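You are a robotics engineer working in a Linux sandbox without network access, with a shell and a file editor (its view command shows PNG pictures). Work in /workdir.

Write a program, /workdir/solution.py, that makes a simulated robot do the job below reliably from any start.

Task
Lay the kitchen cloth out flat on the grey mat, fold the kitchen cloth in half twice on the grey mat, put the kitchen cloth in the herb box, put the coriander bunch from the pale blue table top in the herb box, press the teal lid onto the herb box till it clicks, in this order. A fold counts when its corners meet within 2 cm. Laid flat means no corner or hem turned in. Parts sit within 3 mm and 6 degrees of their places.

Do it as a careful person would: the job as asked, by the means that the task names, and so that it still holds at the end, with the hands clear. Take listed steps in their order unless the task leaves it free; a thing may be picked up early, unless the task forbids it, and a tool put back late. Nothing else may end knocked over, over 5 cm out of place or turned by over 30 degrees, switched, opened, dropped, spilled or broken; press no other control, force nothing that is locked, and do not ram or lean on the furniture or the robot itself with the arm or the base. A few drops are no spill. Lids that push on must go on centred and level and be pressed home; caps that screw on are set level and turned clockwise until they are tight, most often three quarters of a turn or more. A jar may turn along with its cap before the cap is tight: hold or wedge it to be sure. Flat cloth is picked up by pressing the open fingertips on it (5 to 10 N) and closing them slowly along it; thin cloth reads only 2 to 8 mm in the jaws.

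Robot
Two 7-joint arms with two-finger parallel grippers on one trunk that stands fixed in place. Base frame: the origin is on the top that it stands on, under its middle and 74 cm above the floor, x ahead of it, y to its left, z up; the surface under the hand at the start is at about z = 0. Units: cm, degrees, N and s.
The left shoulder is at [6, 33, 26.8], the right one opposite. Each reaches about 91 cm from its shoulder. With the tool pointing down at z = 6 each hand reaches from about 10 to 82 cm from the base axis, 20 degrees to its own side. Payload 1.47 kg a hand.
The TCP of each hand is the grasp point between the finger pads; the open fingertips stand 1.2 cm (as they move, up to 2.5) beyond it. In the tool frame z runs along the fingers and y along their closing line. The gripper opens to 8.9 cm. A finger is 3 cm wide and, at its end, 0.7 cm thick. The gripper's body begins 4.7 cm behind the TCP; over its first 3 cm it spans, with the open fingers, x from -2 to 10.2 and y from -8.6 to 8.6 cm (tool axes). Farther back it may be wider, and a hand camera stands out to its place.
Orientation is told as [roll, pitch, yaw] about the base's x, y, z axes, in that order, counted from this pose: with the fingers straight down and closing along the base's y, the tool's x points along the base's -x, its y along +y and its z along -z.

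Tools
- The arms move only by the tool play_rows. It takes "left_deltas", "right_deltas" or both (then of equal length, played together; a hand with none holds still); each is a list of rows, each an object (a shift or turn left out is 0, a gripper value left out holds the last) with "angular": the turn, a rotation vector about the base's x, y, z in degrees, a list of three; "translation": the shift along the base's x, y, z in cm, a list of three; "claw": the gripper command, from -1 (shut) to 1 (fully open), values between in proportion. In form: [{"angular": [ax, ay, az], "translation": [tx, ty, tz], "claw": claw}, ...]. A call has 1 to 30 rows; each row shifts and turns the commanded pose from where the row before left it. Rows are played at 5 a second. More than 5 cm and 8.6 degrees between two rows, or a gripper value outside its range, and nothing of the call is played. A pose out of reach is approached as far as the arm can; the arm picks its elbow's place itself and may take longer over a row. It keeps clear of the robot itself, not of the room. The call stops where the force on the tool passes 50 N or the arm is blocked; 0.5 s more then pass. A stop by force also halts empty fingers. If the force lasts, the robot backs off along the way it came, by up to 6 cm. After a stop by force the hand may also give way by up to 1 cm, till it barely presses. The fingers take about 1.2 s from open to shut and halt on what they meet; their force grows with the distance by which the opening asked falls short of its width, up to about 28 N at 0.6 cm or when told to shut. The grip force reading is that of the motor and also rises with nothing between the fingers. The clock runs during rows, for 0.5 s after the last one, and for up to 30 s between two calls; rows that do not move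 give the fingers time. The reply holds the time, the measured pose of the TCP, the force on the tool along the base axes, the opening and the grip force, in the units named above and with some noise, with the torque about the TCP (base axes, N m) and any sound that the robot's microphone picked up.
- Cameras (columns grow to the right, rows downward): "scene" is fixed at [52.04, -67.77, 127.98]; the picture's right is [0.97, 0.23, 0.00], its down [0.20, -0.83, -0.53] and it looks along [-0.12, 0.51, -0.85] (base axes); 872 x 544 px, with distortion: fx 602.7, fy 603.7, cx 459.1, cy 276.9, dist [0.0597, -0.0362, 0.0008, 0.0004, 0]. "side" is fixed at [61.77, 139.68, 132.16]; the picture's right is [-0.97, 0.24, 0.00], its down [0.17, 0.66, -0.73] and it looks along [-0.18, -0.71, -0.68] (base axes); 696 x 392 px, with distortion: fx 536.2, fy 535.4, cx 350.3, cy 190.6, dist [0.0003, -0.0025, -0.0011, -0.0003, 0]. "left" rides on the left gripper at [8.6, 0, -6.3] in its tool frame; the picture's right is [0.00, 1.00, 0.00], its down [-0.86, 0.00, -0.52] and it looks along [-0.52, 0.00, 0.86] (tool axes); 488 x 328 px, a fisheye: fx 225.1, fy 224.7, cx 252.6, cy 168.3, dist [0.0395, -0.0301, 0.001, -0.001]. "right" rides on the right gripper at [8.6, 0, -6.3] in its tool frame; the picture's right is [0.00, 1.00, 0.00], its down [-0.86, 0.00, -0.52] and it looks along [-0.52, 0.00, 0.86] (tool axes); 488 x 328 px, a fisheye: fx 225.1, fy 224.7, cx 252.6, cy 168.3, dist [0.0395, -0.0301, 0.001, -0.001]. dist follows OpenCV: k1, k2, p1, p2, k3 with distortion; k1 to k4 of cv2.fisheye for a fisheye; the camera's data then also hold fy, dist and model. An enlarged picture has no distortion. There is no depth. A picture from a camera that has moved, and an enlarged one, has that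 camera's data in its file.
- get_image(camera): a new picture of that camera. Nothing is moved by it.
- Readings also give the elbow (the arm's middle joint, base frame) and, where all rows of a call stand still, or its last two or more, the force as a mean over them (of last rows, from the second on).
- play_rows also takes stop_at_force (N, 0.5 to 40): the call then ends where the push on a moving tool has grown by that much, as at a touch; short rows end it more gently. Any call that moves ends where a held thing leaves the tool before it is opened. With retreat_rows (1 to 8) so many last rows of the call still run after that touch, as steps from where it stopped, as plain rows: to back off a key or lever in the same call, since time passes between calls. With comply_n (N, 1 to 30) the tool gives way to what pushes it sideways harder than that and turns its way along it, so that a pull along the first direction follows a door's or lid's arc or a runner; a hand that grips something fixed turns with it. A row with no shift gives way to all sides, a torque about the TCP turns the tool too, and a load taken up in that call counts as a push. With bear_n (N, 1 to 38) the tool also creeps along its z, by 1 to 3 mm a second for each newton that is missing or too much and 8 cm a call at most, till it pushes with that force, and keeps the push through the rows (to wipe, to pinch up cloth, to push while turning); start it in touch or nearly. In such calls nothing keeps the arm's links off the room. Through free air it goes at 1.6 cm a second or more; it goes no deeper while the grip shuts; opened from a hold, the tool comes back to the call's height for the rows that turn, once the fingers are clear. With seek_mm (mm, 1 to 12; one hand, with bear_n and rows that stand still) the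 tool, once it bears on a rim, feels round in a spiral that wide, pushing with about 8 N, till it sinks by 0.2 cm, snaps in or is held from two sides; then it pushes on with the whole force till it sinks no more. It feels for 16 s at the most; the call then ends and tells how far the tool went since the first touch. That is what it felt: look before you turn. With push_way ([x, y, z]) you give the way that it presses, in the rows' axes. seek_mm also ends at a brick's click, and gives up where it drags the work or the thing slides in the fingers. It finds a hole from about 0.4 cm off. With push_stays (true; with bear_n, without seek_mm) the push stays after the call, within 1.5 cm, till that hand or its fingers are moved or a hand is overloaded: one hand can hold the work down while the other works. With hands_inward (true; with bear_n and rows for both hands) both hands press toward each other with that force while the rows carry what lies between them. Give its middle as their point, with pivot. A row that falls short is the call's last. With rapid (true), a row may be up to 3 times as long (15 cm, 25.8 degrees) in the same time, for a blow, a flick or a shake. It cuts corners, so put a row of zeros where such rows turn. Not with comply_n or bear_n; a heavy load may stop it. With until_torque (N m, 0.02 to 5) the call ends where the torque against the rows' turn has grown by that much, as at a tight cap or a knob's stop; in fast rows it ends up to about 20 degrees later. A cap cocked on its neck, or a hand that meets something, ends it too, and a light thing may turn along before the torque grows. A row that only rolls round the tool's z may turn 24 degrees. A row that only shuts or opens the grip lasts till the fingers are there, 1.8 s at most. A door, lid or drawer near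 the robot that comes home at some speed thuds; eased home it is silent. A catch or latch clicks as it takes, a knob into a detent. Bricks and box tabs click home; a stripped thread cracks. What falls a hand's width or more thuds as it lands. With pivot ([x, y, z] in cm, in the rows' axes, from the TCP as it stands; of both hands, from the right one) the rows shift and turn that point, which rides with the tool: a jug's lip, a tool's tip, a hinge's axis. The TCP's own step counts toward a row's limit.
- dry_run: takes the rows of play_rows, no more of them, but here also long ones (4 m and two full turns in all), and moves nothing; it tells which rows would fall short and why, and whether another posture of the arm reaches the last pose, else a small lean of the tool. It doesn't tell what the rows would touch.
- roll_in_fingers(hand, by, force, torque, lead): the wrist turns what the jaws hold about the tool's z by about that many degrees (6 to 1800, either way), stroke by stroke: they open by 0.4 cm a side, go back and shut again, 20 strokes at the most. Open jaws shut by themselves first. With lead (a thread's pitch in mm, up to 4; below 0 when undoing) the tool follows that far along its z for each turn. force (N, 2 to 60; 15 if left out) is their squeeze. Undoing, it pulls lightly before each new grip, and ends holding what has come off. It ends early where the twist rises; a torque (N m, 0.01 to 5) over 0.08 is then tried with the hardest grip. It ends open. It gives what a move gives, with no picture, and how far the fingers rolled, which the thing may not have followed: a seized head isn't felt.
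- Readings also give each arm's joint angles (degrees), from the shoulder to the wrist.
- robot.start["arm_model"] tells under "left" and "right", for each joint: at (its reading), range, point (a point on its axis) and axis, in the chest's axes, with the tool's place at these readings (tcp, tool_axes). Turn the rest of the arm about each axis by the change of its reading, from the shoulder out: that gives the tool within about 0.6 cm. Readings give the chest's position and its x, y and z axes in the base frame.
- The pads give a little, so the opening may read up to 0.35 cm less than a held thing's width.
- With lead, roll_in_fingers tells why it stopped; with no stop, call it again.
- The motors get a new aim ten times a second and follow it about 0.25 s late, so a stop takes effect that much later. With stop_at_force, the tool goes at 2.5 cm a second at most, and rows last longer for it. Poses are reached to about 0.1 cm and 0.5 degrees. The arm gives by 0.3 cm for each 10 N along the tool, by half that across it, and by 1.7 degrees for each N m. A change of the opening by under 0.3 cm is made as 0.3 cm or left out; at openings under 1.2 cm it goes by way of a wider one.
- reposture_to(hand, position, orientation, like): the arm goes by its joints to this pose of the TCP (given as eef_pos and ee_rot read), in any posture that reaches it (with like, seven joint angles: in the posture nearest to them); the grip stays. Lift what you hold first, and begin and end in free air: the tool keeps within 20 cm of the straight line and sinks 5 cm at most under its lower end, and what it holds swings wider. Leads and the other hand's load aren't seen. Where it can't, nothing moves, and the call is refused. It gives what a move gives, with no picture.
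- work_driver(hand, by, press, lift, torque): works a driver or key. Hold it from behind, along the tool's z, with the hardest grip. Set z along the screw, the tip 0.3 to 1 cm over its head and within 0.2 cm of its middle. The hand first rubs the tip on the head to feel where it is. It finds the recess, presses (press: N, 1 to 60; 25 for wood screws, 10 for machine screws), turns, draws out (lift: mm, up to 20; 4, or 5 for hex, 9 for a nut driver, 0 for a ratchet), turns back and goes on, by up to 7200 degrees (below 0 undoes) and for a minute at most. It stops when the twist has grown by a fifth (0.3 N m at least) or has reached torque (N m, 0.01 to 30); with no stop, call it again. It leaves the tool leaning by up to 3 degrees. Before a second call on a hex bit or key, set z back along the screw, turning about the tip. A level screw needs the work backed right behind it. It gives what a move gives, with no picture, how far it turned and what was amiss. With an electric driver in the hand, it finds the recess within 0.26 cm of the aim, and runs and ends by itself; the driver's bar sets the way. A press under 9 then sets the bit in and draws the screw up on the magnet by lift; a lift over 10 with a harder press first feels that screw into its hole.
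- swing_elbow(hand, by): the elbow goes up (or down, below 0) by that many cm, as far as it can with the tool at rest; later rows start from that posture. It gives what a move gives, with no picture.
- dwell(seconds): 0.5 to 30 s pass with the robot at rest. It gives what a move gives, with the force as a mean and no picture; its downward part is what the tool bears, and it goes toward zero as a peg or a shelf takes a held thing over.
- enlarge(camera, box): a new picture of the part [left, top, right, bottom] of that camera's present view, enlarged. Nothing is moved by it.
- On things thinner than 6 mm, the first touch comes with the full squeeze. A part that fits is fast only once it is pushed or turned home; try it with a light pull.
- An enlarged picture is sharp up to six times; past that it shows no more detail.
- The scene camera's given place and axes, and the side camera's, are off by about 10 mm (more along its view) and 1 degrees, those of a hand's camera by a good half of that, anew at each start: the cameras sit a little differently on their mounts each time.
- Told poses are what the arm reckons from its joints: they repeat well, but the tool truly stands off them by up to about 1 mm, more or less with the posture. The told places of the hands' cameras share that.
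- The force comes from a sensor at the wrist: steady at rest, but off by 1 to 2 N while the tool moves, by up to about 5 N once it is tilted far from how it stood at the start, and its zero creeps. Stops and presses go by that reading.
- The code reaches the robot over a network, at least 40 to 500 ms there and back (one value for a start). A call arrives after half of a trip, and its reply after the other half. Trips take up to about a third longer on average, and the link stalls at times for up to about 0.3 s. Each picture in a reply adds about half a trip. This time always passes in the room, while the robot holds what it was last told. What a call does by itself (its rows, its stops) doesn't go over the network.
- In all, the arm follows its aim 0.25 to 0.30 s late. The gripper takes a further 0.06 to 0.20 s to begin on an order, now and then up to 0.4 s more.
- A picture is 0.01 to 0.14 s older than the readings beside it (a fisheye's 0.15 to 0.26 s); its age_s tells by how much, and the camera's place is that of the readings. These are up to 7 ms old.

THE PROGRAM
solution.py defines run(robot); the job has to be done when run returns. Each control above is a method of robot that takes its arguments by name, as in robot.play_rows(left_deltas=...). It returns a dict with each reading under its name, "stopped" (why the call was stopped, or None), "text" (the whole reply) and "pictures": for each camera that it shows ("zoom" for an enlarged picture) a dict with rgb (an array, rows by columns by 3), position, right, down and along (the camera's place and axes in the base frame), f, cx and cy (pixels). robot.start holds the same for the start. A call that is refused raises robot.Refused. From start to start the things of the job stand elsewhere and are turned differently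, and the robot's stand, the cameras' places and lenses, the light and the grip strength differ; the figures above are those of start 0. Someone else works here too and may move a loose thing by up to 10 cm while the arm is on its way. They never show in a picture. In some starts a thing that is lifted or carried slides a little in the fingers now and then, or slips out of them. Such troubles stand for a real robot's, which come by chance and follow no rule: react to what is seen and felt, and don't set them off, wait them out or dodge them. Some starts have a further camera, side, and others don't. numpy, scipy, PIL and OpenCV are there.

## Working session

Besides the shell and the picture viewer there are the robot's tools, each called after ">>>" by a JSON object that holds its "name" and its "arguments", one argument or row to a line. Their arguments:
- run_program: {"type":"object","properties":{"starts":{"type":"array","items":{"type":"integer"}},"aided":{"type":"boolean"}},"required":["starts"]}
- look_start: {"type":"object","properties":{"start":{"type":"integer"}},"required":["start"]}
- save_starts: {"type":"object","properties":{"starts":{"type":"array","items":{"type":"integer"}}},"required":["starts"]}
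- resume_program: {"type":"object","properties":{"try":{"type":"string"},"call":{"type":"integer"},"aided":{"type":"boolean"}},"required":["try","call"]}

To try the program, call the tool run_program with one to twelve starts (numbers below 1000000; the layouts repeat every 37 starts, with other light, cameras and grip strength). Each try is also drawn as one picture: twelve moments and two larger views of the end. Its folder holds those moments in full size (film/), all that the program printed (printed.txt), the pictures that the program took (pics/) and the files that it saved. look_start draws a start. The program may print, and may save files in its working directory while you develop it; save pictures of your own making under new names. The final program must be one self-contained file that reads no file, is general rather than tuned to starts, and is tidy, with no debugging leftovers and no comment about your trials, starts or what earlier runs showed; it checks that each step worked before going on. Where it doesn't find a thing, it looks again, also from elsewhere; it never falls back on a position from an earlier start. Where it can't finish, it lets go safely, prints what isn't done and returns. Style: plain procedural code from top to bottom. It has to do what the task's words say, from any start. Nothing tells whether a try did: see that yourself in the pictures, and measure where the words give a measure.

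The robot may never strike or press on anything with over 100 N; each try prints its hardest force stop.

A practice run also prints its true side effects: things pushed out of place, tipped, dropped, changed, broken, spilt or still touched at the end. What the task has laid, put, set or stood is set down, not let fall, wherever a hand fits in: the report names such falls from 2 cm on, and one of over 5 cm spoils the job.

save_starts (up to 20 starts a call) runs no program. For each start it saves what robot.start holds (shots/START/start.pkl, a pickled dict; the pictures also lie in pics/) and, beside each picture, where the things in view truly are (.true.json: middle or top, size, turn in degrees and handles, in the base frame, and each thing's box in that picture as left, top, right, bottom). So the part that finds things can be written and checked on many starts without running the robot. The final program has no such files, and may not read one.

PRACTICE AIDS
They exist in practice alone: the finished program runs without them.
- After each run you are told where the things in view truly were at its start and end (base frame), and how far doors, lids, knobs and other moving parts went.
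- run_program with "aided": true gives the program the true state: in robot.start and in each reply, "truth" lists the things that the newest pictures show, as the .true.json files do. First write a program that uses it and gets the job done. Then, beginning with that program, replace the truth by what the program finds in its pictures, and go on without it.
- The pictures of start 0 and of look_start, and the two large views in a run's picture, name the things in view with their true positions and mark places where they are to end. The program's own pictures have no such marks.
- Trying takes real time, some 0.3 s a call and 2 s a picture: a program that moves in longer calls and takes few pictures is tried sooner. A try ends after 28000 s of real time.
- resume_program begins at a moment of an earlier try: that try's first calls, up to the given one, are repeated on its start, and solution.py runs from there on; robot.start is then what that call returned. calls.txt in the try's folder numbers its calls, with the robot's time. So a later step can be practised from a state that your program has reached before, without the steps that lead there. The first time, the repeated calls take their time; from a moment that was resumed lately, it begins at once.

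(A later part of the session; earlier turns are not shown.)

>>> {"name": "run_program", "arguments": {
  "starts": [37,40,44,52,56,59,60,66,68,69,70,71],
  "aided": true
}}

```text
start 37: the program ran to its end; ended at 127 s after 63 calls; force stops 0; side effects: none; picture: runs/097_start37/film.png
truly, at the start (base frame, cm): kitchen cloth middle [22.4, 43.3, 2.2], its own corners [[18.7, 34.3, 0.1], [26.0, 35.6, 0.1], [20.4, 49.4, 0.1], [11.0, 45.9, 0.1]], 24% lying open; grey mat top [36.4, 8.0, 0.3], turned -90.0 degrees; herb box top [46.2, -27.1, 0.4], turned -82.0 degrees; coriander bunch middle [10.9, -16.0, 1.7], turned -116.0 degrees; herb box middle [46.2, -27.1, 3.5], turned -82.0 degrees; herb box lid middle [55.4, 43.7, 1.8], turned 127.0 degrees
truly, at the end (base frame, cm): kitchen cloth middle [22.4, 43.3, 2.2], its own corners [[18.7, 34.3, 0.1], [26.0, 35.6, 0.1], [20.4, 49.4, 0.1], [11.0, 45.9, 0.1]], 24% lying open; grey mat top [36.4, 8.0, 0.3], turned -90.0 degrees; coriander bunch middle [46.6, -27.2, 2.1], turned -83.0 degrees; herb box middle [46.6, -27.1, 3.5], turned -82.0 degrees; herb box lid middle [46.6, -27.1, 8.1], turned 98.0 degrees; rack post middle [40.4, -45.0, 10.1], turned -90.0 degrees; rack post middle [34.4, -45.0, 10.1], turned -90.0 degrees; rack post middle [28.4, -45.0, 10.1], turned -90.0 degrees; rack post middle [22.4, -45.0, 10.1], turned -90.0 degrees; post holder middle [31.4, -45.0, 1.8], turned -90.0 degrees; yellow basket middle [33.4, -59.5, 3.1], turned 0.0 degrees
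lean [-4.2, -14.4] off [0.1, 0.0, -0.0, -0.1, -0.2, 0.4] [-0.7, 0.0, 3.9] w 4.48 w 4.48 ([0.1, -0.6], 10.8, 14) z 4.87 plate 3.41 w 1.6 w 1.6 lid ([0.1, -0.1], 0.0, 10.4, 0) [0.1, -0.1, -0.0] touch 10.7 right joints allow a turn about the tool's z of: [260.0, -80.0] | stopped in row 1 (right hand): the force on the tool changed by as much as was asked; the commanded pose now lies on the row's line, as far along as the tool got 12 10.67 right joints allow a turn about the tool's z of: [260.0, -80.0] 24 10.57 right joints allow a turn about the tool's z of: [260.0, -80.0] | heard: snap 36 10.56 right joints allow a turn about the tool's z of: [260.0, -80.0] end [0.0, 0.0] 8.1 0 t 126.1 calls 63

start 40: the program ran to its end; ended at 119 s after 54 calls; force stops 0; side effects: none; picture: runs/097_start40/film.png
truly, at the start (base frame, cm): kitchen cloth middle [32.7, 44.7, 2.1], its own corners [[30.0, 35.9, 0.7], [38.6, 39.2, 0.1], [35.4, 54.7, 0.4], [21.9, 41.5, 0.1]], 27% lying open; grey mat top [36.4, 8.0, 0.3], turned -90.0 degrees; herb box top [46.5, -26.5, 0.4], turned -89.0 degrees; coriander bunch middle [18.8, -23.2, 1.7], turned 83.0 degrees; herb box middle [46.5, -26.5, 3.5], turned -89.0 degrees; herb box lid middle [56.1, 41.4, 1.8], turned -89.0 degrees; rack post middle [40.4, -45.0, 10.1], turned -90.0 degrees
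truly, at the end (base frame, cm): kitchen cloth middle [32.7, 44.7, 2.1], its own corners [[30.0, 35.9, 0.7], [38.6, 39.2, 0.1], [35.4, 54.7, 0.4], [21.9, 41.5, 0.1]], 27% lying open; grey mat top [36.4, 8.0, 0.3], turned -90.0 degrees; herb box top [46.6, -26.7, 0.4], turned -89.0 degrees; coriander bunch middle [46.5, -26.5, 2.1], turned 92.0 degrees; herb box middle [46.6, -26.7, 3.5], turned -89.0 degrees; herb box lid middle [39.9, -1.4, 2.1], turned -109.0 degrees; rack post middle [40.4, -45.0, 10.1], turned -90.0 degrees; rack post middle [34.4, -45.0, 10.1], turned -90.0 degrees; rack post middle [28.4, -45.0, 10.1], turned -90.0 degrees; post holder middle [31.4, -45.0, 1.8], turned -90.0 degrees; rack post middle [22.4, -45.0, 10.1], turned -90.0 degrees
lean [-14.3, -10.9] off [0.0, -0.0, 0.0, -0.1, -0.1, 0.0] [-0.1, 0.6, 0.5] w 4.67 w 4.55 ([0.0, -0.1], 10.2, 14) z 4.68 plate 3.39 w 1.61 w 1.61 EXC Trouble('stopped in row 7 (right hand): the held thing left the tool; the commanded pose i t 118.9 calls 54

start 44: the program ran to its end; ended at 111 s after 63 calls; force stops 0; side effects: none; picture: runs/097_start44/film.png
truly, at the start (base frame, cm): kitchen cloth middle [26.1, 52.9, 2.0], its own corners [[21.8, 42.9, 0.1], [29.7, 44.0, 0.1], [29.2, 59.6, 0.3], [19.7, 53.5, 0.1]], 25% lying open; grey mat top [36.4, 18.0, 0.3], turned -90.0 degrees; herb box top [50.6, -16.9, 0.4], turned -103.0 degrees; coriander bunch middle [11.2, -21.9, 1.7], turned -9.0 degrees; herb box middle [50.6, -16.9, 3.5], turned -103.0 degrees; herb box lid middle [52.8, 49.7, 1.8], turned -168.0 degrees; rack post middle [40.4, -35.0, 10.1], turned -90.0 degrees; rack post middle [34.4, -35.0, 10.1], turned -90.0 degrees
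truly, at the end (base frame, cm): kitchen cloth middle [26.1, 52.9, 2.0], its own corners [[21.8, 42.9, 0.1], [29.7, 44.0, 0.1], [29.2, 59.6, 0.3], [19.7, 53.5, 0.1]], 25% lying open; grey mat top [36.4, 18.0, 0.3], turned -90.0 degrees; herb box top [51.0, -16.7, 0.4], turned -103.0 degrees; coriander bunch middle [50.1, -16.2, 2.1], turned 79.0 degrees; herb box middle [51.0, -16.7, 3.5], turned -103.0 degrees; herb box lid middle [51.0, -16.7, 8.1], turned -103.0 degrees; rack post middle [40.4, -35.0, 10.1], turned -90.0 degrees; rack post middle [34.4, -35.0, 10.1], turned -90.0 degrees; rack post middle [28.4, -35.0, 10.1], turned -90.0 degrees; rack post middle [22.4, -35.0, 10.1], turned -90.0 degrees; post holder middle [31.4, -35.0, 1.8], turned -90.0 degrees; yellow basket middle [33.4, -49.5, 3.1], turned 0.0 degrees
lean [-11.5, -24.4] off [-0.1, -0.0, -0.0, -0.2, -0.4, 0.5] [-0.2, 1.1, 0.1] w 4.37 w 4.37 ([0.1, 0.3], 9.7, 26) z 5.36 plate 3.36 w 1.61 w 1.61 lid ([-0.1, 0.0], 0.0, 10.1, 0) [-0.1, -0.0, -0.1] touch 10.86 right joints allow a turn about the tool's z of: [230.0, -160.0] | stopped in row 1 (right hand): the force on the tool changed by as much as was asked; the commanded pose now lies on the row's line, as far along as the tool got 12 10.77 right joints allow a turn about the tool's z of: [230.0, -160.0] 24 10.66 right joints allow a turn about the tool's z of: [230.0, -160.0] | heard: snap 36 10.62 right joints allow a turn about the tool's z of: [230.0, -160.0] end [0.0, 0.0] 8.1 0 t 110.4 calls 63

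start 52: the program ran to its end; ended at 123 s after 63 calls; force stops 0; side effects: none; picture: runs/097_start52/film.png
truly, at the start (base frame, cm): kitchen cloth middle [26.5, 73.0, 2.0], its own corners [[24.8, 63.5, 0.1], [32.1, 67.5, 0.1], [25.7, 79.1, 2.8], [14.5, 72.5, 0.1]], 27% lying open; grey mat top [36.4, 38.0, 0.3], turned -90.0 degrees; herb box top [47.8, 2.5, 0.4], turned 92.0 degrees; coriander bunch middle [18.7, 14.0, 1.7], turned 65.0 degrees; herb box middle [47.8, 2.5, 3.5], turned 92.0 degrees; herb box lid middle [56.7, 67.4, 1.8], turned 150.0 degrees; rack post middle [40.4, -15.0, 10.1], turned -90.0 degrees; rack post middle [34.4, -15.0, 10.1], turned -90.0 degrees; rack post middle [28.4, -15.0, 10.1], turned -90.0 degrees; rack post middle [22.4, -15.0, 10.1], turned -90.0 degrees; post holder middle [31.4, -15.0, 1.8], turned -90.0 degrees
truly, at the end (base frame, cm): kitchen cloth middle [26.5, 73.0, 2.0], its own corners [[24.8, 63.5, 0.1], [32.1, 67.5, 0.1], [25.7, 79.1, 2.8], [14.5, 72.5, 0.1]], 27% lying open; grey mat top [36.4, 38.0, 0.3], turned -90.0 degrees; herb box top [48.2, 2.7, 0.4], turned 92.0 degrees; coriander bunch middle [48.4, 2.6, 2.1], turned 92.0 degrees; herb box middle [48.2, 2.7, 3.5], turned 92.0 degrees; herb box lid middle [59.8, 71.9, 1.8], turned 149.0 degrees; rack post middle [40.4, -15.0, 10.1], turned -90.0 degrees; rack post middle [34.4, -15.0, 10.1], turned -90.0 degrees; rack post middle [28.4, -15.0, 10.1], turned -90.0 degrees; rack post middle [22.4, -15.0, 10.1], turned -90.0 degrees; post holder middle [31.4, -15.0, 1.8], turned -90.0 degrees; yellow basket middle [33.4, -29.5, 3.1], turned 0.0 degrees
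lean [0.0, 0.0] off [-0.1, 0.1, 0.0, 0.2, 0.0, 0.0] [-0.3, 0.3, 2.1] w 4.44 w 4.44 ([0.0, -0.2], 11.4, 0) z 3.27 plate 3.31 w 0.0 w 0.0 lid ([12.0, 69.4], 57.0, 1.8, 0) [0.1, -0.2, -0.2] touch 8.32 right joints allow a turn about the tool's z of: [270.0, -110.0] 12 6.12 right joints allow a turn about the tool's z of: [270.0, -120.0] 24 6.05 right joints allow a turn about the tool's z of: [270.0, -120.0] 36 6.01 right joints allow a turn about the tool's z of: [270.0, -120.0] end [11.6, 69.2] 1.8 0 t 122.3 calls 63

start 56: the program ran to its end; ended at 91 s after 44 calls; force stops 0; side effects: none; picture: runs/097_start56/film.png
truly, at the start (base frame, cm): kitchen cloth middle [29.2, 33.0, 2.1], its own corners [[23.4, 24.8, 0.1], [32.8, 23.0, 0.1], [30.0, 40.4, 0.1], [19.6, 43.3, 1.2]], 30% lying open; grey mat top [36.4, -2.0, 0.3], turned -90.0 degrees; herb box top [43.3, -36.5, 0.4], turned -83.0 degrees; coriander bunch middle [16.4, -20.6, 1.7], turned 89.0 degrees; herb box middle [43.3, -36.5, 3.5], turned -83.0 degrees; herb box lid middle [54.3, 32.2, 1.8], turned -179.0 degrees; rack post middle [40.4, -55.0, 10.1], turned -90.0 degrees; rack post middle [34.4, -55.0, 10.1], turned -90.0 degrees; rack post middle [28.4, -55.0, 10.1], turned -90.0 degrees; rack post middle [22.4, -55.0, 10.1], turned -90.0 degrees
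truly, at the end (base frame, cm): kitchen cloth middle [29.2, 33.0, 2.1], its own corners [[23.4, 24.8, 0.1], [32.8, 23.0, 0.1], [30.0, 40.4, 0.1], [19.6, 43.3, 1.2]], 30% lying open; grey mat top [36.4, -2.0, 0.3], turned -90.0 degrees; herb box top [43.3, -36.5, 0.4], turned -83.0 degrees; coriander bunch middle [43.2, -36.3, 2.1], turned -83.0 degrees; herb box middle [43.3, -36.5, 3.5], turned -83.0 degrees; herb box lid middle [51.7, 26.9, 1.8], turned -179.0 degrees; rack post middle [34.4, -55.0, 10.1], turned -90.0 degrees; rack post middle [40.4, -55.0, 10.1], turned -90.0 degrees; rack post middle [28.4, -55.0, 10.1], turned -90.0 degrees; rack post middle [22.4, -55.0, 10.1], turned -90.0 degrees; post holder middle [31.4, -55.0, 1.8], turned -90.0 degrees; yellow basket middle [33.4, -69.5, 3.1], turned 0.0 degrees
lean [-11.6, -13.8] off [0.1, 0.0, 0.2, -0.3, 0.3, 0.2] [1.7, -2.7, 6.5] w 4.61 w 4.52 ([0.0, 0.1], 9.9, 15) z 4.4 plate 3.36 w 1.6 EXC Trouble('stopped in row 5 (left hand): the held thing left the tool; the commanded pose is t 90.6 calls 44

start 59: the program ran to its end; ended at 110 s after 63 calls; force stops 0; side effects: none; picture: runs/097_start59/film.png
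truly, at the start (base frame, cm): kitchen cloth middle [30.1, 73.2, 1.9], its own corners [[26.3, 65.3, 1.0], [37.3, 66.5, 0.4], [33.5, 79.4, 0.9], [20.9, 69.6, 0.1]], 26% lying open; grey mat top [36.4, 38.0, 0.3], turned -90.0 degrees; herb box top [43.3, 5.2, 0.4], turned 1.0 degrees; coriander bunch middle [14.3, 5.6, 1.7], turned -146.0 degrees; herb box middle [43.3, 5.2, 3.5], turned 1.0 degrees; herb box lid middle [58.8, 69.9, 1.8], turned -128.0 degrees; rack post middle [40.4, -15.0, 10.1], turned -90.0 degrees; rack post middle [34.4, -15.0, 10.1], turned -90.0 degrees; rack post middle [28.4, -15.0, 10.1], turned -90.0 degrees; rack post middle [22.4, -15.0, 10.1], turned -90.0 degrees; post holder middle [31.4, -15.0, 1.8], turned -90.0 degrees; yellow basket middle [33.4, -29.5, 3.1], turned 0.0 degrees
truly, at the end (base frame, cm): kitchen cloth middle [30.1, 73.2, 1.9], its own corners [[26.3, 65.3, 1.0], [37.3, 66.5, 0.4], [33.5, 79.4, 0.9], [20.9, 69.6, 0.1]], 26% lying open; grey mat top [36.4, 38.0, 0.3], turned -90.0 degrees; herb box top [43.7, 5.5, 0.4], turned 1.0 degrees; coriander bunch middle [43.4, 5.4, 2.1], turned -179.0 degrees; herb box middle [43.7, 5.5, 3.5], turned 1.0 degrees; herb box lid middle [43.2, 5.3, 8.5], turned -179.0 degrees; rack post middle [34.4, -15.0, 10.1], turned -90.0 degrees; rack post middle [40.4, -15.0, 10.1], turned -90.0 degrees; rack post middle [28.4, -15.0, 10.1], turned -90.0 degrees; rack post middle [22.4, -15.0, 10.1], turned -90.0 degrees; post holder middle [31.4, -15.0, 1.8], turned -90.0 degrees; yellow basket middle [33.4, -29.5, 3.1], turned 0.0 degrees
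lean [0.0, 0.0] off [-0.0, 0.1, 0.1, 0.2, -0.1, 0.3] [-1.2, 0.3, 1.8] w 4.53 w 4.47 ([-0.2, 0.1], 11.3, 0) z 2.79 plate 3.21 w 1.6 w 1.73 lid ([-0.4, 0.0], 0.0, 10.3, 12) [0.1, 0.1, -0.1] touch 10.86 right joints allow a turn about the tool's z of: [170.0, -210.0] | stopped in row 1 (right hand): the force on the tool changed by as much as was asked; the commanded pose now lies on the row's line, as far along as the tool got 12 10.82 right joints allow a turn about the tool's z of: [170.0, -210.0] 24 10.69 right joints allow a turn about the tool's z of: [170.0, -210.0] 36 10.16 right joints allow a turn about the tool's z of: [170.0, -210.0] end [-0.5, -0.2] 8.5 2 t 109.7 calls 63

start 60: the program ran to its end; ended at 136 s after 64 calls; force stops 2, the hardest at 55 N; side effects: vr upper was pushed out of place; vr holder was pushed out of place; picture: runs/097_start60/film.png
truly, at the start (base frame, cm): kitchen cloth middle [22.6, 53.2, 1.9], its own corners [[17.1, 44.5, 0.1], [24.9, 44.2, 0.1], [27.3, 60.6, 0.1], [13.5, 55.5, 0.1]], 27% lying open; grey mat top [36.4, 18.0, 0.3], turned -90.0 degrees; herb box top [37.6, -17.7, 0.4], turned 87.0 degrees; coriander bunch middle [12.3, -20.4, 1.7], turned 3.0 degrees; herb box middle [37.6, -17.7, 3.5], turned 87.0 degrees; herb box lid middle [57.1, 51.3, 1.8], turned -32.0 degrees
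truly, at the end (base frame, cm): kitchen cloth middle [22.6, 53.2, 1.9], its own corners [[17.1, 44.5, 0.1], [24.9, 44.2, 0.1], [27.3, 60.6, 0.1], [13.5, 55.5, 0.1]], 27% lying open; grey mat top [36.4, 18.0, 0.3], turned -90.0 degrees; herb box top [35.6, -29.7, 0.4], turned 86.0 degrees; coriander bunch middle [35.8, -29.5, 2.3], turned 87.0 degrees; herb box middle [35.6, -29.7, 3.5], turned 86.0 degrees; herb box lid middle [51.3, 52.5, 1.8], turned -30.0 degrees; rack post middle [26.9, -43.6, 10.1], turned -94.0 degrees; rack post middle [32.9, -44.0, 10.1], turned -94.0 degrees; rack post middle [20.9, -43.2, 10.1], turned -94.0 degrees; rack post middle [38.9, -44.4, 10.1], turned -94.0 degrees; post holder middle [29.9, -43.8, 1.8], turned -94.0 degrees
lean [-10.3, -20.6] off [-0.1, -0.0, 0.0, -0.1, 0.2, -0.0] [-0.5, 0.2, 0.4] w 4.52 w 4.08 ([0.2, 0.3], 9.5, 34) z 5.04 plate 3.32 w 0.0 w 0.0 lid ([13.7, 70.2], 63.0, 1.8, 0) [11.2, 62.2, -0.3] touch 8.31 right joints allow a turn about the tool's z of: [230.0, -160.0] | stopped in row 15 (right hand): the force on the tool changed by as much as was asked; the commanded pose now lies on the row's line, as far along as the tool got 12 4.67 right joints allow a turn about the tool's z of: [280.0, -160.0] 24 2.48 right joints allow a turn about the tool's z of: [280.0, -100.0] | stops so far: 1, the hardest at 50 N | stopped in row 6 (right hand): the force on the tool passed its limit at 50 N (the readings are from after the stop); the commanded pose is now the measur 36 2.45 right joints allow a turn about the tool's z of: [280.0, -100.0] | stops so far: 2, the hardest at 55 N | stopped in row 3 (right hand): the force on the tool passed its limit at 55 N (the readings are from after the stop); the commanded pose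 is now the measur end [15.7, 82.2] 1.8 0 t 136.3 calls 64

start 66: the program ran to its end; ended at 80 s after 44 calls; force stops 0; side effects: none; picture: runs/097_start66/film.png
truly, at the start (base frame, cm): kitchen cloth middle [24.8, 36.9, 2.1], its own corners [[21.7, 27.5, 0.1], [29.7, 29.6, 0.1], [24.4, 45.4, 0.1], [12.2, 42.6, 0.8]], 27% lying open; grey mat top [36.4, -2.0, 0.3], turned -90.0 degrees; herb box top [43.3, -35.8, 0.4], turned 74.0 degrees; coriander bunch middle [20.9, -31.5, 1.7], turned 118.0 degrees; herb box middle [43.3, -35.8, 3.5], turned 74.0 degrees; herb box lid middle [57.2, 28.5, 1.8], turned 149.0 degrees
truly, at the end (base frame, cm): kitchen cloth middle [24.8, 36.9, 2.1], its own corners [[21.7, 27.5, 0.1], [29.7, 29.6, 0.1], [24.4, 45.4, 0.1], [12.2, 42.6, 0.8]], 27% lying open; grey mat top [36.4, -2.0, 0.3], turned -90.0 degrees; herb box top [43.4, -35.8, 0.4], turned 74.0 degrees; coriander bunch middle [42.7, -35.5, 2.1], turned -107.0 degrees; herb box middle [43.4, -35.8, 3.5], turned 74.0 degrees; herb box lid middle [49.2, 15.4, 2.1], turned 149.0 degrees; rack post middle [34.4, -55.0, 10.1], turned -90.0 degrees; rack post middle [40.4, -55.0, 10.1], turned -90.0 degrees; rack post middle [28.4, -55.0, 10.1], turned -90.0 degrees; rack post middle [22.4, -55.0, 10.1], turned -90.0 degrees; post holder middle [31.4, -55.0, 1.8], turned -90.0 degrees; yellow basket middle [33.4, -69.5, 3.1], turned 0.0 degrees
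lean [-20.9, -2.1] off [0.0, 0.1, -0.0, 0.3, -0.1, -0.2] [-0.1, 0.7, 0.9] w 4.65 w 4.65 ([0.0, 0.1], 10.3, 21) z 3.95 plate 3.3 w 1.61 EXC Trouble('stopped in row 7 (left hand): the held thing left the tool; the commanded pose is t 79.6 calls 44

start 68: the program ran to its end; ended at 125 s after 63 calls; force stops 0; side effects: none; picture: runs/097_start68/film.png
truly, at the start (base frame, cm): kitchen cloth middle [28.5, 41.1, 2.3], its own corners [[28.0, 31.1, 0.4], [33.7, 35.1, 0.1], [27.9, 48.1, 2.2], [17.0, 41.9, 0.1]], 23% lying open; grey mat top [36.4, 8.0, 0.3], turned -90.0 degrees; herb box top [45.5, -27.2, 0.4], turned -159.0 degrees; coriander bunch middle [4.8, -18.7, 1.7], turned 43.0 degrees; herb box middle [45.5, -27.2, 3.5], turned -159.0 degrees; herb box lid middle [59.9, 39.3, 1.8], turned 122.0 degrees
truly, at the end (base frame, cm): kitchen cloth middle [28.5, 41.1, 2.3], its own corners [[28.0, 31.1, 0.4], [33.7, 35.1, 0.1], [27.9, 48.1, 2.2], [17.0, 41.9, 0.1]], 23% lying open; grey mat top [36.4, 8.0, 0.3], turned -90.0 degrees; herb box top [45.9, -27.2, 0.4], turned -159.0 degrees; coriander bunch middle [45.8, -26.8, 2.1], turned 20.0 degrees; herb box middle [45.9, -27.2, 3.5], turned -159.0 degrees; herb box lid middle [45.9, -27.2, 8.1], turned 21.0 degrees; rack post middle [40.4, -45.0, 10.1], turned -90.0 degrees; rack post middle [34.4, -45.0, 10.1], turned -90.0 degrees; rack post middle [28.4, -45.0, 10.1], turned -90.0 degrees; rack post middle [22.4, -45.0, 10.1], turned -90.0 degrees; post holder middle [31.4, -45.0, 1.8], turned -90.0 degrees; yellow basket middle [33.4, -59.5, 3.1], turned 0.0 degrees
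lean [1.8, -21.9] off [-0.0, -0.0, 0.0, -0.2, -0.4, -0.0] [0.3, 0.0, -0.2] w 4.73 w 4.73 ([0.1, 0.0], 10.2, 22) z 4.34 plate 3.35 w 1.6 w 1.6 lid ([-0.1, -0.1], 0.0, 10.2, 0) [0.0, -0.0, 0.0] touch 10.79 right joints allow a turn about the tool's z of: [180.0, -160.0] | stopped in row 1 (right hand): the force on the tool changed by as much as was asked; the commanded pose now lies on the row's line, as far along as the tool got 12 10.77 right joints allow a turn about the tool's z of: [180.0, -160.0] 24 10.67 right joints allow a turn about the tool's z of: [180.0, -160.0] | heard: snap 36 10.03 right joints allow a turn about the tool's z of: [180.0, -160.0] end [0.0, 0.0] 8.1 0 t 124.2 calls 63

start 69: the program ran to its end; ended at 137 s after 64 calls; force stops 0; side effects: none; picture: runs/097_start69/film.png
truly, at the start (base frame, cm): kitchen cloth middle [28.7, 40.5, 1.9], its own corners [[25.7, 31.8, 0.1], [33.7, 34.1, 0.1], [30.8, 48.3, 0.1], [16.0, 43.4, 0.1]], 25% lying open; grey mat top [36.4, 8.0, 0.3], turned -90.0 degrees; herb box top [48.3, -26.0, 0.4], turned -79.0 degrees; coriander bunch middle [5.9, -18.2, 1.7], turned 178.0 degrees; herb box middle [48.3, -26.0, 3.5], turned -79.0 degrees; herb box lid middle [54.0, 39.6, 1.8], turned -112.0 degrees; rack post middle [40.4, -45.0, 10.1], turned -90.0 degrees; rack post middle [34.4, -45.0, 10.1], turned -90.0 degrees; rack post middle [28.4, -45.0, 10.1], turned -90.0 degrees; rack post middle [22.4, -45.0, 10.1], turned -90.0 degrees
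truly, at the end (base frame, cm): kitchen cloth middle [28.7, 40.5, 1.9], its own corners [[25.7, 31.8, 0.1], [33.7, 34.1, 0.1], [30.8, 48.3, 0.1], [16.0, 43.4, 0.1]], 25% lying open; grey mat top [36.4, 8.0, 0.3], turned -90.0 degrees; herb box top [48.8, -25.9, 0.4], turned -79.0 degrees; coriander bunch middle [48.1, -26.0, 2.1], turned -79.0 degrees; herb box middle [48.8, -25.9, 3.5], turned -79.0 degrees; herb box lid middle [48.8, -25.9, 8.1], turned -79.0 degrees; rack post middle [40.4, -45.0, 10.1], turned -90.0 degrees; rack post middle [34.4, -45.0, 10.1], turned -90.0 degrees; rack post middle [28.4, -45.0, 10.1], turned -90.0 degrees; rack post middle [22.4, -45.0, 10.1], turned -90.0 degrees; post holder middle [31.4, -45.0, 1.8], turned -90.0 degrees; yellow basket middle [33.4, -59.5, 3.1], turned 0.0 degrees
lean [0.1, -21.0] off [0.0, -0.1, 0.0, -0.1, 0.0, -0.0] [-0.5, -0.1, -0.4] w 4.63 w 4.63 ([0.0, -0.1], 10.3, 21) z 4.07 plate 3.35 w 1.6 w 1.6 lid ([0.0, 0.1], 0.0, 10.2, 0) [0.0, 0.0, 0.0] touch 10.85 right joints allow a turn about the tool's z of: [260.0, -80.0] | stopped in row 1 (right hand): the force on the tool changed by as much as was asked; the commanded pose now lies on the row's line, as far along as the tool got 12 10.81 right joints allow a turn about the tool's z of: [260.0, -80.0] 24 10.69 right joints allow a turn about the tool's z of: [260.0, -80.0] | heard: snap 36 10.43 right joints allow a turn about the tool's z of: [270.0, -80.0] end [0.0, 0.0] 8.1 0 t 135.9 calls 64

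start 70: the program ran to its end; ended at 107 s after 63 calls; force stops 0; side effects: none; picture: runs/097_start70/film.png
truly, at the start (base frame, cm): kitchen cloth middle [23.8, 43.2, 2.1], its own corners [[21.0, 33.7, 0.4], [28.9, 36.1, 0.1], [23.7, 49.8, 0.3], [13.6, 42.5, 0.1]], 24% lying open; grey mat top [36.4, 8.0, 0.3], turned -90.0 degrees; herb box top [41.0, -27.8, 0.4], turned -178.0 degrees; coriander bunch middle [13.4, -22.8, 1.7], turned 174.0 degrees; herb box middle [41.0, -27.8, 3.5], turned -178.0 degrees; herb box lid middle [54.7, 45.2, 1.8], turned -111.0 degrees
truly, at the end (base frame, cm): kitchen cloth middle [23.8, 43.2, 2.1], its own corners [[21.0, 33.7, 0.4], [28.9, 36.1, 0.1], [23.7, 49.8, 0.3], [13.6, 42.5, 0.1]], 24% lying open; grey mat top [36.4, 8.0, 0.3], turned -90.0 degrees; herb box top [41.5, -27.7, 0.4], turned -178.0 degrees; coriander bunch middle [41.6, -26.9, 2.1], turned -180.0 degrees; herb box middle [41.5, -27.7, 3.5], turned -178.0 degrees; herb box lid middle [41.5, -27.7, 8.1], turned -178.0 degrees; rack post middle [34.4, -45.0, 10.1], turned -90.0 degrees; rack post middle [28.4, -45.0, 10.1], turned -90.0 degrees; rack post middle [40.4, -45.0, 10.1], turned -90.0 degrees; rack post middle [22.4, -45.0, 10.1], turned -90.0 degrees; post holder middle [31.4, -45.0, 1.8], turned -90.0 degrees; yellow basket middle [33.4, -59.5, 3.1], turned 0.0 degrees
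lean [-15.3, -21.1] off [0.0, -0.0, -0.0, 0.0, -0.2, -0.2] [0.1, 0.0, 0.1] w 4.68 w 4.68 ([0.1, 0.1], 10.0, 26) z 4.13 plate 3.29 w 1.6 w 1.6 lid ([-0.1, 0.0], 0.0, 10.2, 0) [-0.1, -0.0, -0.1] touch 10.74 right joints allow a turn about the tool's z of: [210.0, -190.0] | stopped in row 1 (right hand): the force on the tool changed by as much as was asked; the commanded pose now lies on the row's line, as far along as the tool got 12 10.72 right joints allow a turn about the tool's z of: [170.0, -190.0] 24 10.62 right joints allow a turn about the tool's z of: [170.0, -180.0] | heard: snap 36 10.06 right joints allow a turn about the tool's z of: [170.0, -180.0] end [0.0, 0.0] 8.1 0 t 107.2 calls 63

start 71: the program ran to its end; ended at 116 s after 63 calls; force stops 0; side effects: none; picture: runs/097_start71/film.png
truly, at the start (base frame, cm): kitchen cloth middle [31.7, 42.9, 1.8], its own corners [[27.9, 33.4, 1.2], [36.2, 35.4, 0.1], [33.2, 51.3, 0.3], [19.2, 49.1, 2.3]], 28% lying open; grey mat top [36.4, 8.0, 0.3], turned -90.0 degrees; herb box top [43.9, -22.8, 0.4], turned -4.0 degrees; coriander bunch middle [19.2, -28.7, 1.7], turned -45.0 degrees; herb box middle [43.9, -22.8, 3.5], turned -4.0 degrees; herb box lid middle [55.7, 41.2, 1.8], turned 158.0 degrees
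truly, at the end (base frame, cm): kitchen cloth middle [31.7, 42.9, 1.8], its own corners [[27.9, 33.4, 1.2], [36.2, 35.4, 0.1], [33.2, 51.3, 0.3], [19.2, 49.1, 2.3]], 28% lying open; grey mat top [36.4, 8.0, 0.3], turned -90.0 degrees; herb box top [44.2, -22.6, 0.4], turned -4.0 degrees; coriander bunch middle [44.4, -21.9, 2.1], turned -4.0 degrees; herb box middle [44.2, -22.6, 3.5], turned -4.0 degrees; herb box lid middle [44.2, -22.6, 8.1], turned 176.0 degrees; rack post middle [34.4, -45.0, 10.1], turned -90.0 degrees; rack post middle [40.4, -45.0, 10.1], turned -90.0 degrees; rack post middle [28.4, -45.0, 10.1], turned -90.0 degrees; rack post middle [22.4, -45.0, 10.1], turned -90.0 degrees; post holder middle [31.4, -45.0, 1.8], turned -90.0 degrees
lean [-21.9, -7.1] off [0.0, -0.0, 0.1, 0.2, -0.2, 0.3] [0.4, 0.1, -0.2] w 4.59 w 4.4 ([0.2, -0.1], 9.8, 27) z 4.73 plate 3.34 w 1.6 w 1.6 lid ([-0.2, 0.0], 0.0, 10.2, 0) [-0.0, -0.1, -0.0] touch 10.79 right joints allow a turn about the tool's z of: [160.0, -190.0] | stopped in row 1 (right hand): the force on the tool changed by as much as was asked; the commanded pose now lies on the row's line, as far along as the tool got 12 10.76 right joints allow a turn about the tool's z of: [160.0, -190.0] 24 10.66 right joints allow a turn about the tool's z of: [150.0, -190.0] | heard: snap 36 10.34 right joints allow a turn about the tool's z of: [150.0, -190.0] end [0.0, 0.0] 8.1 0 t 115.5 calls 63
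```

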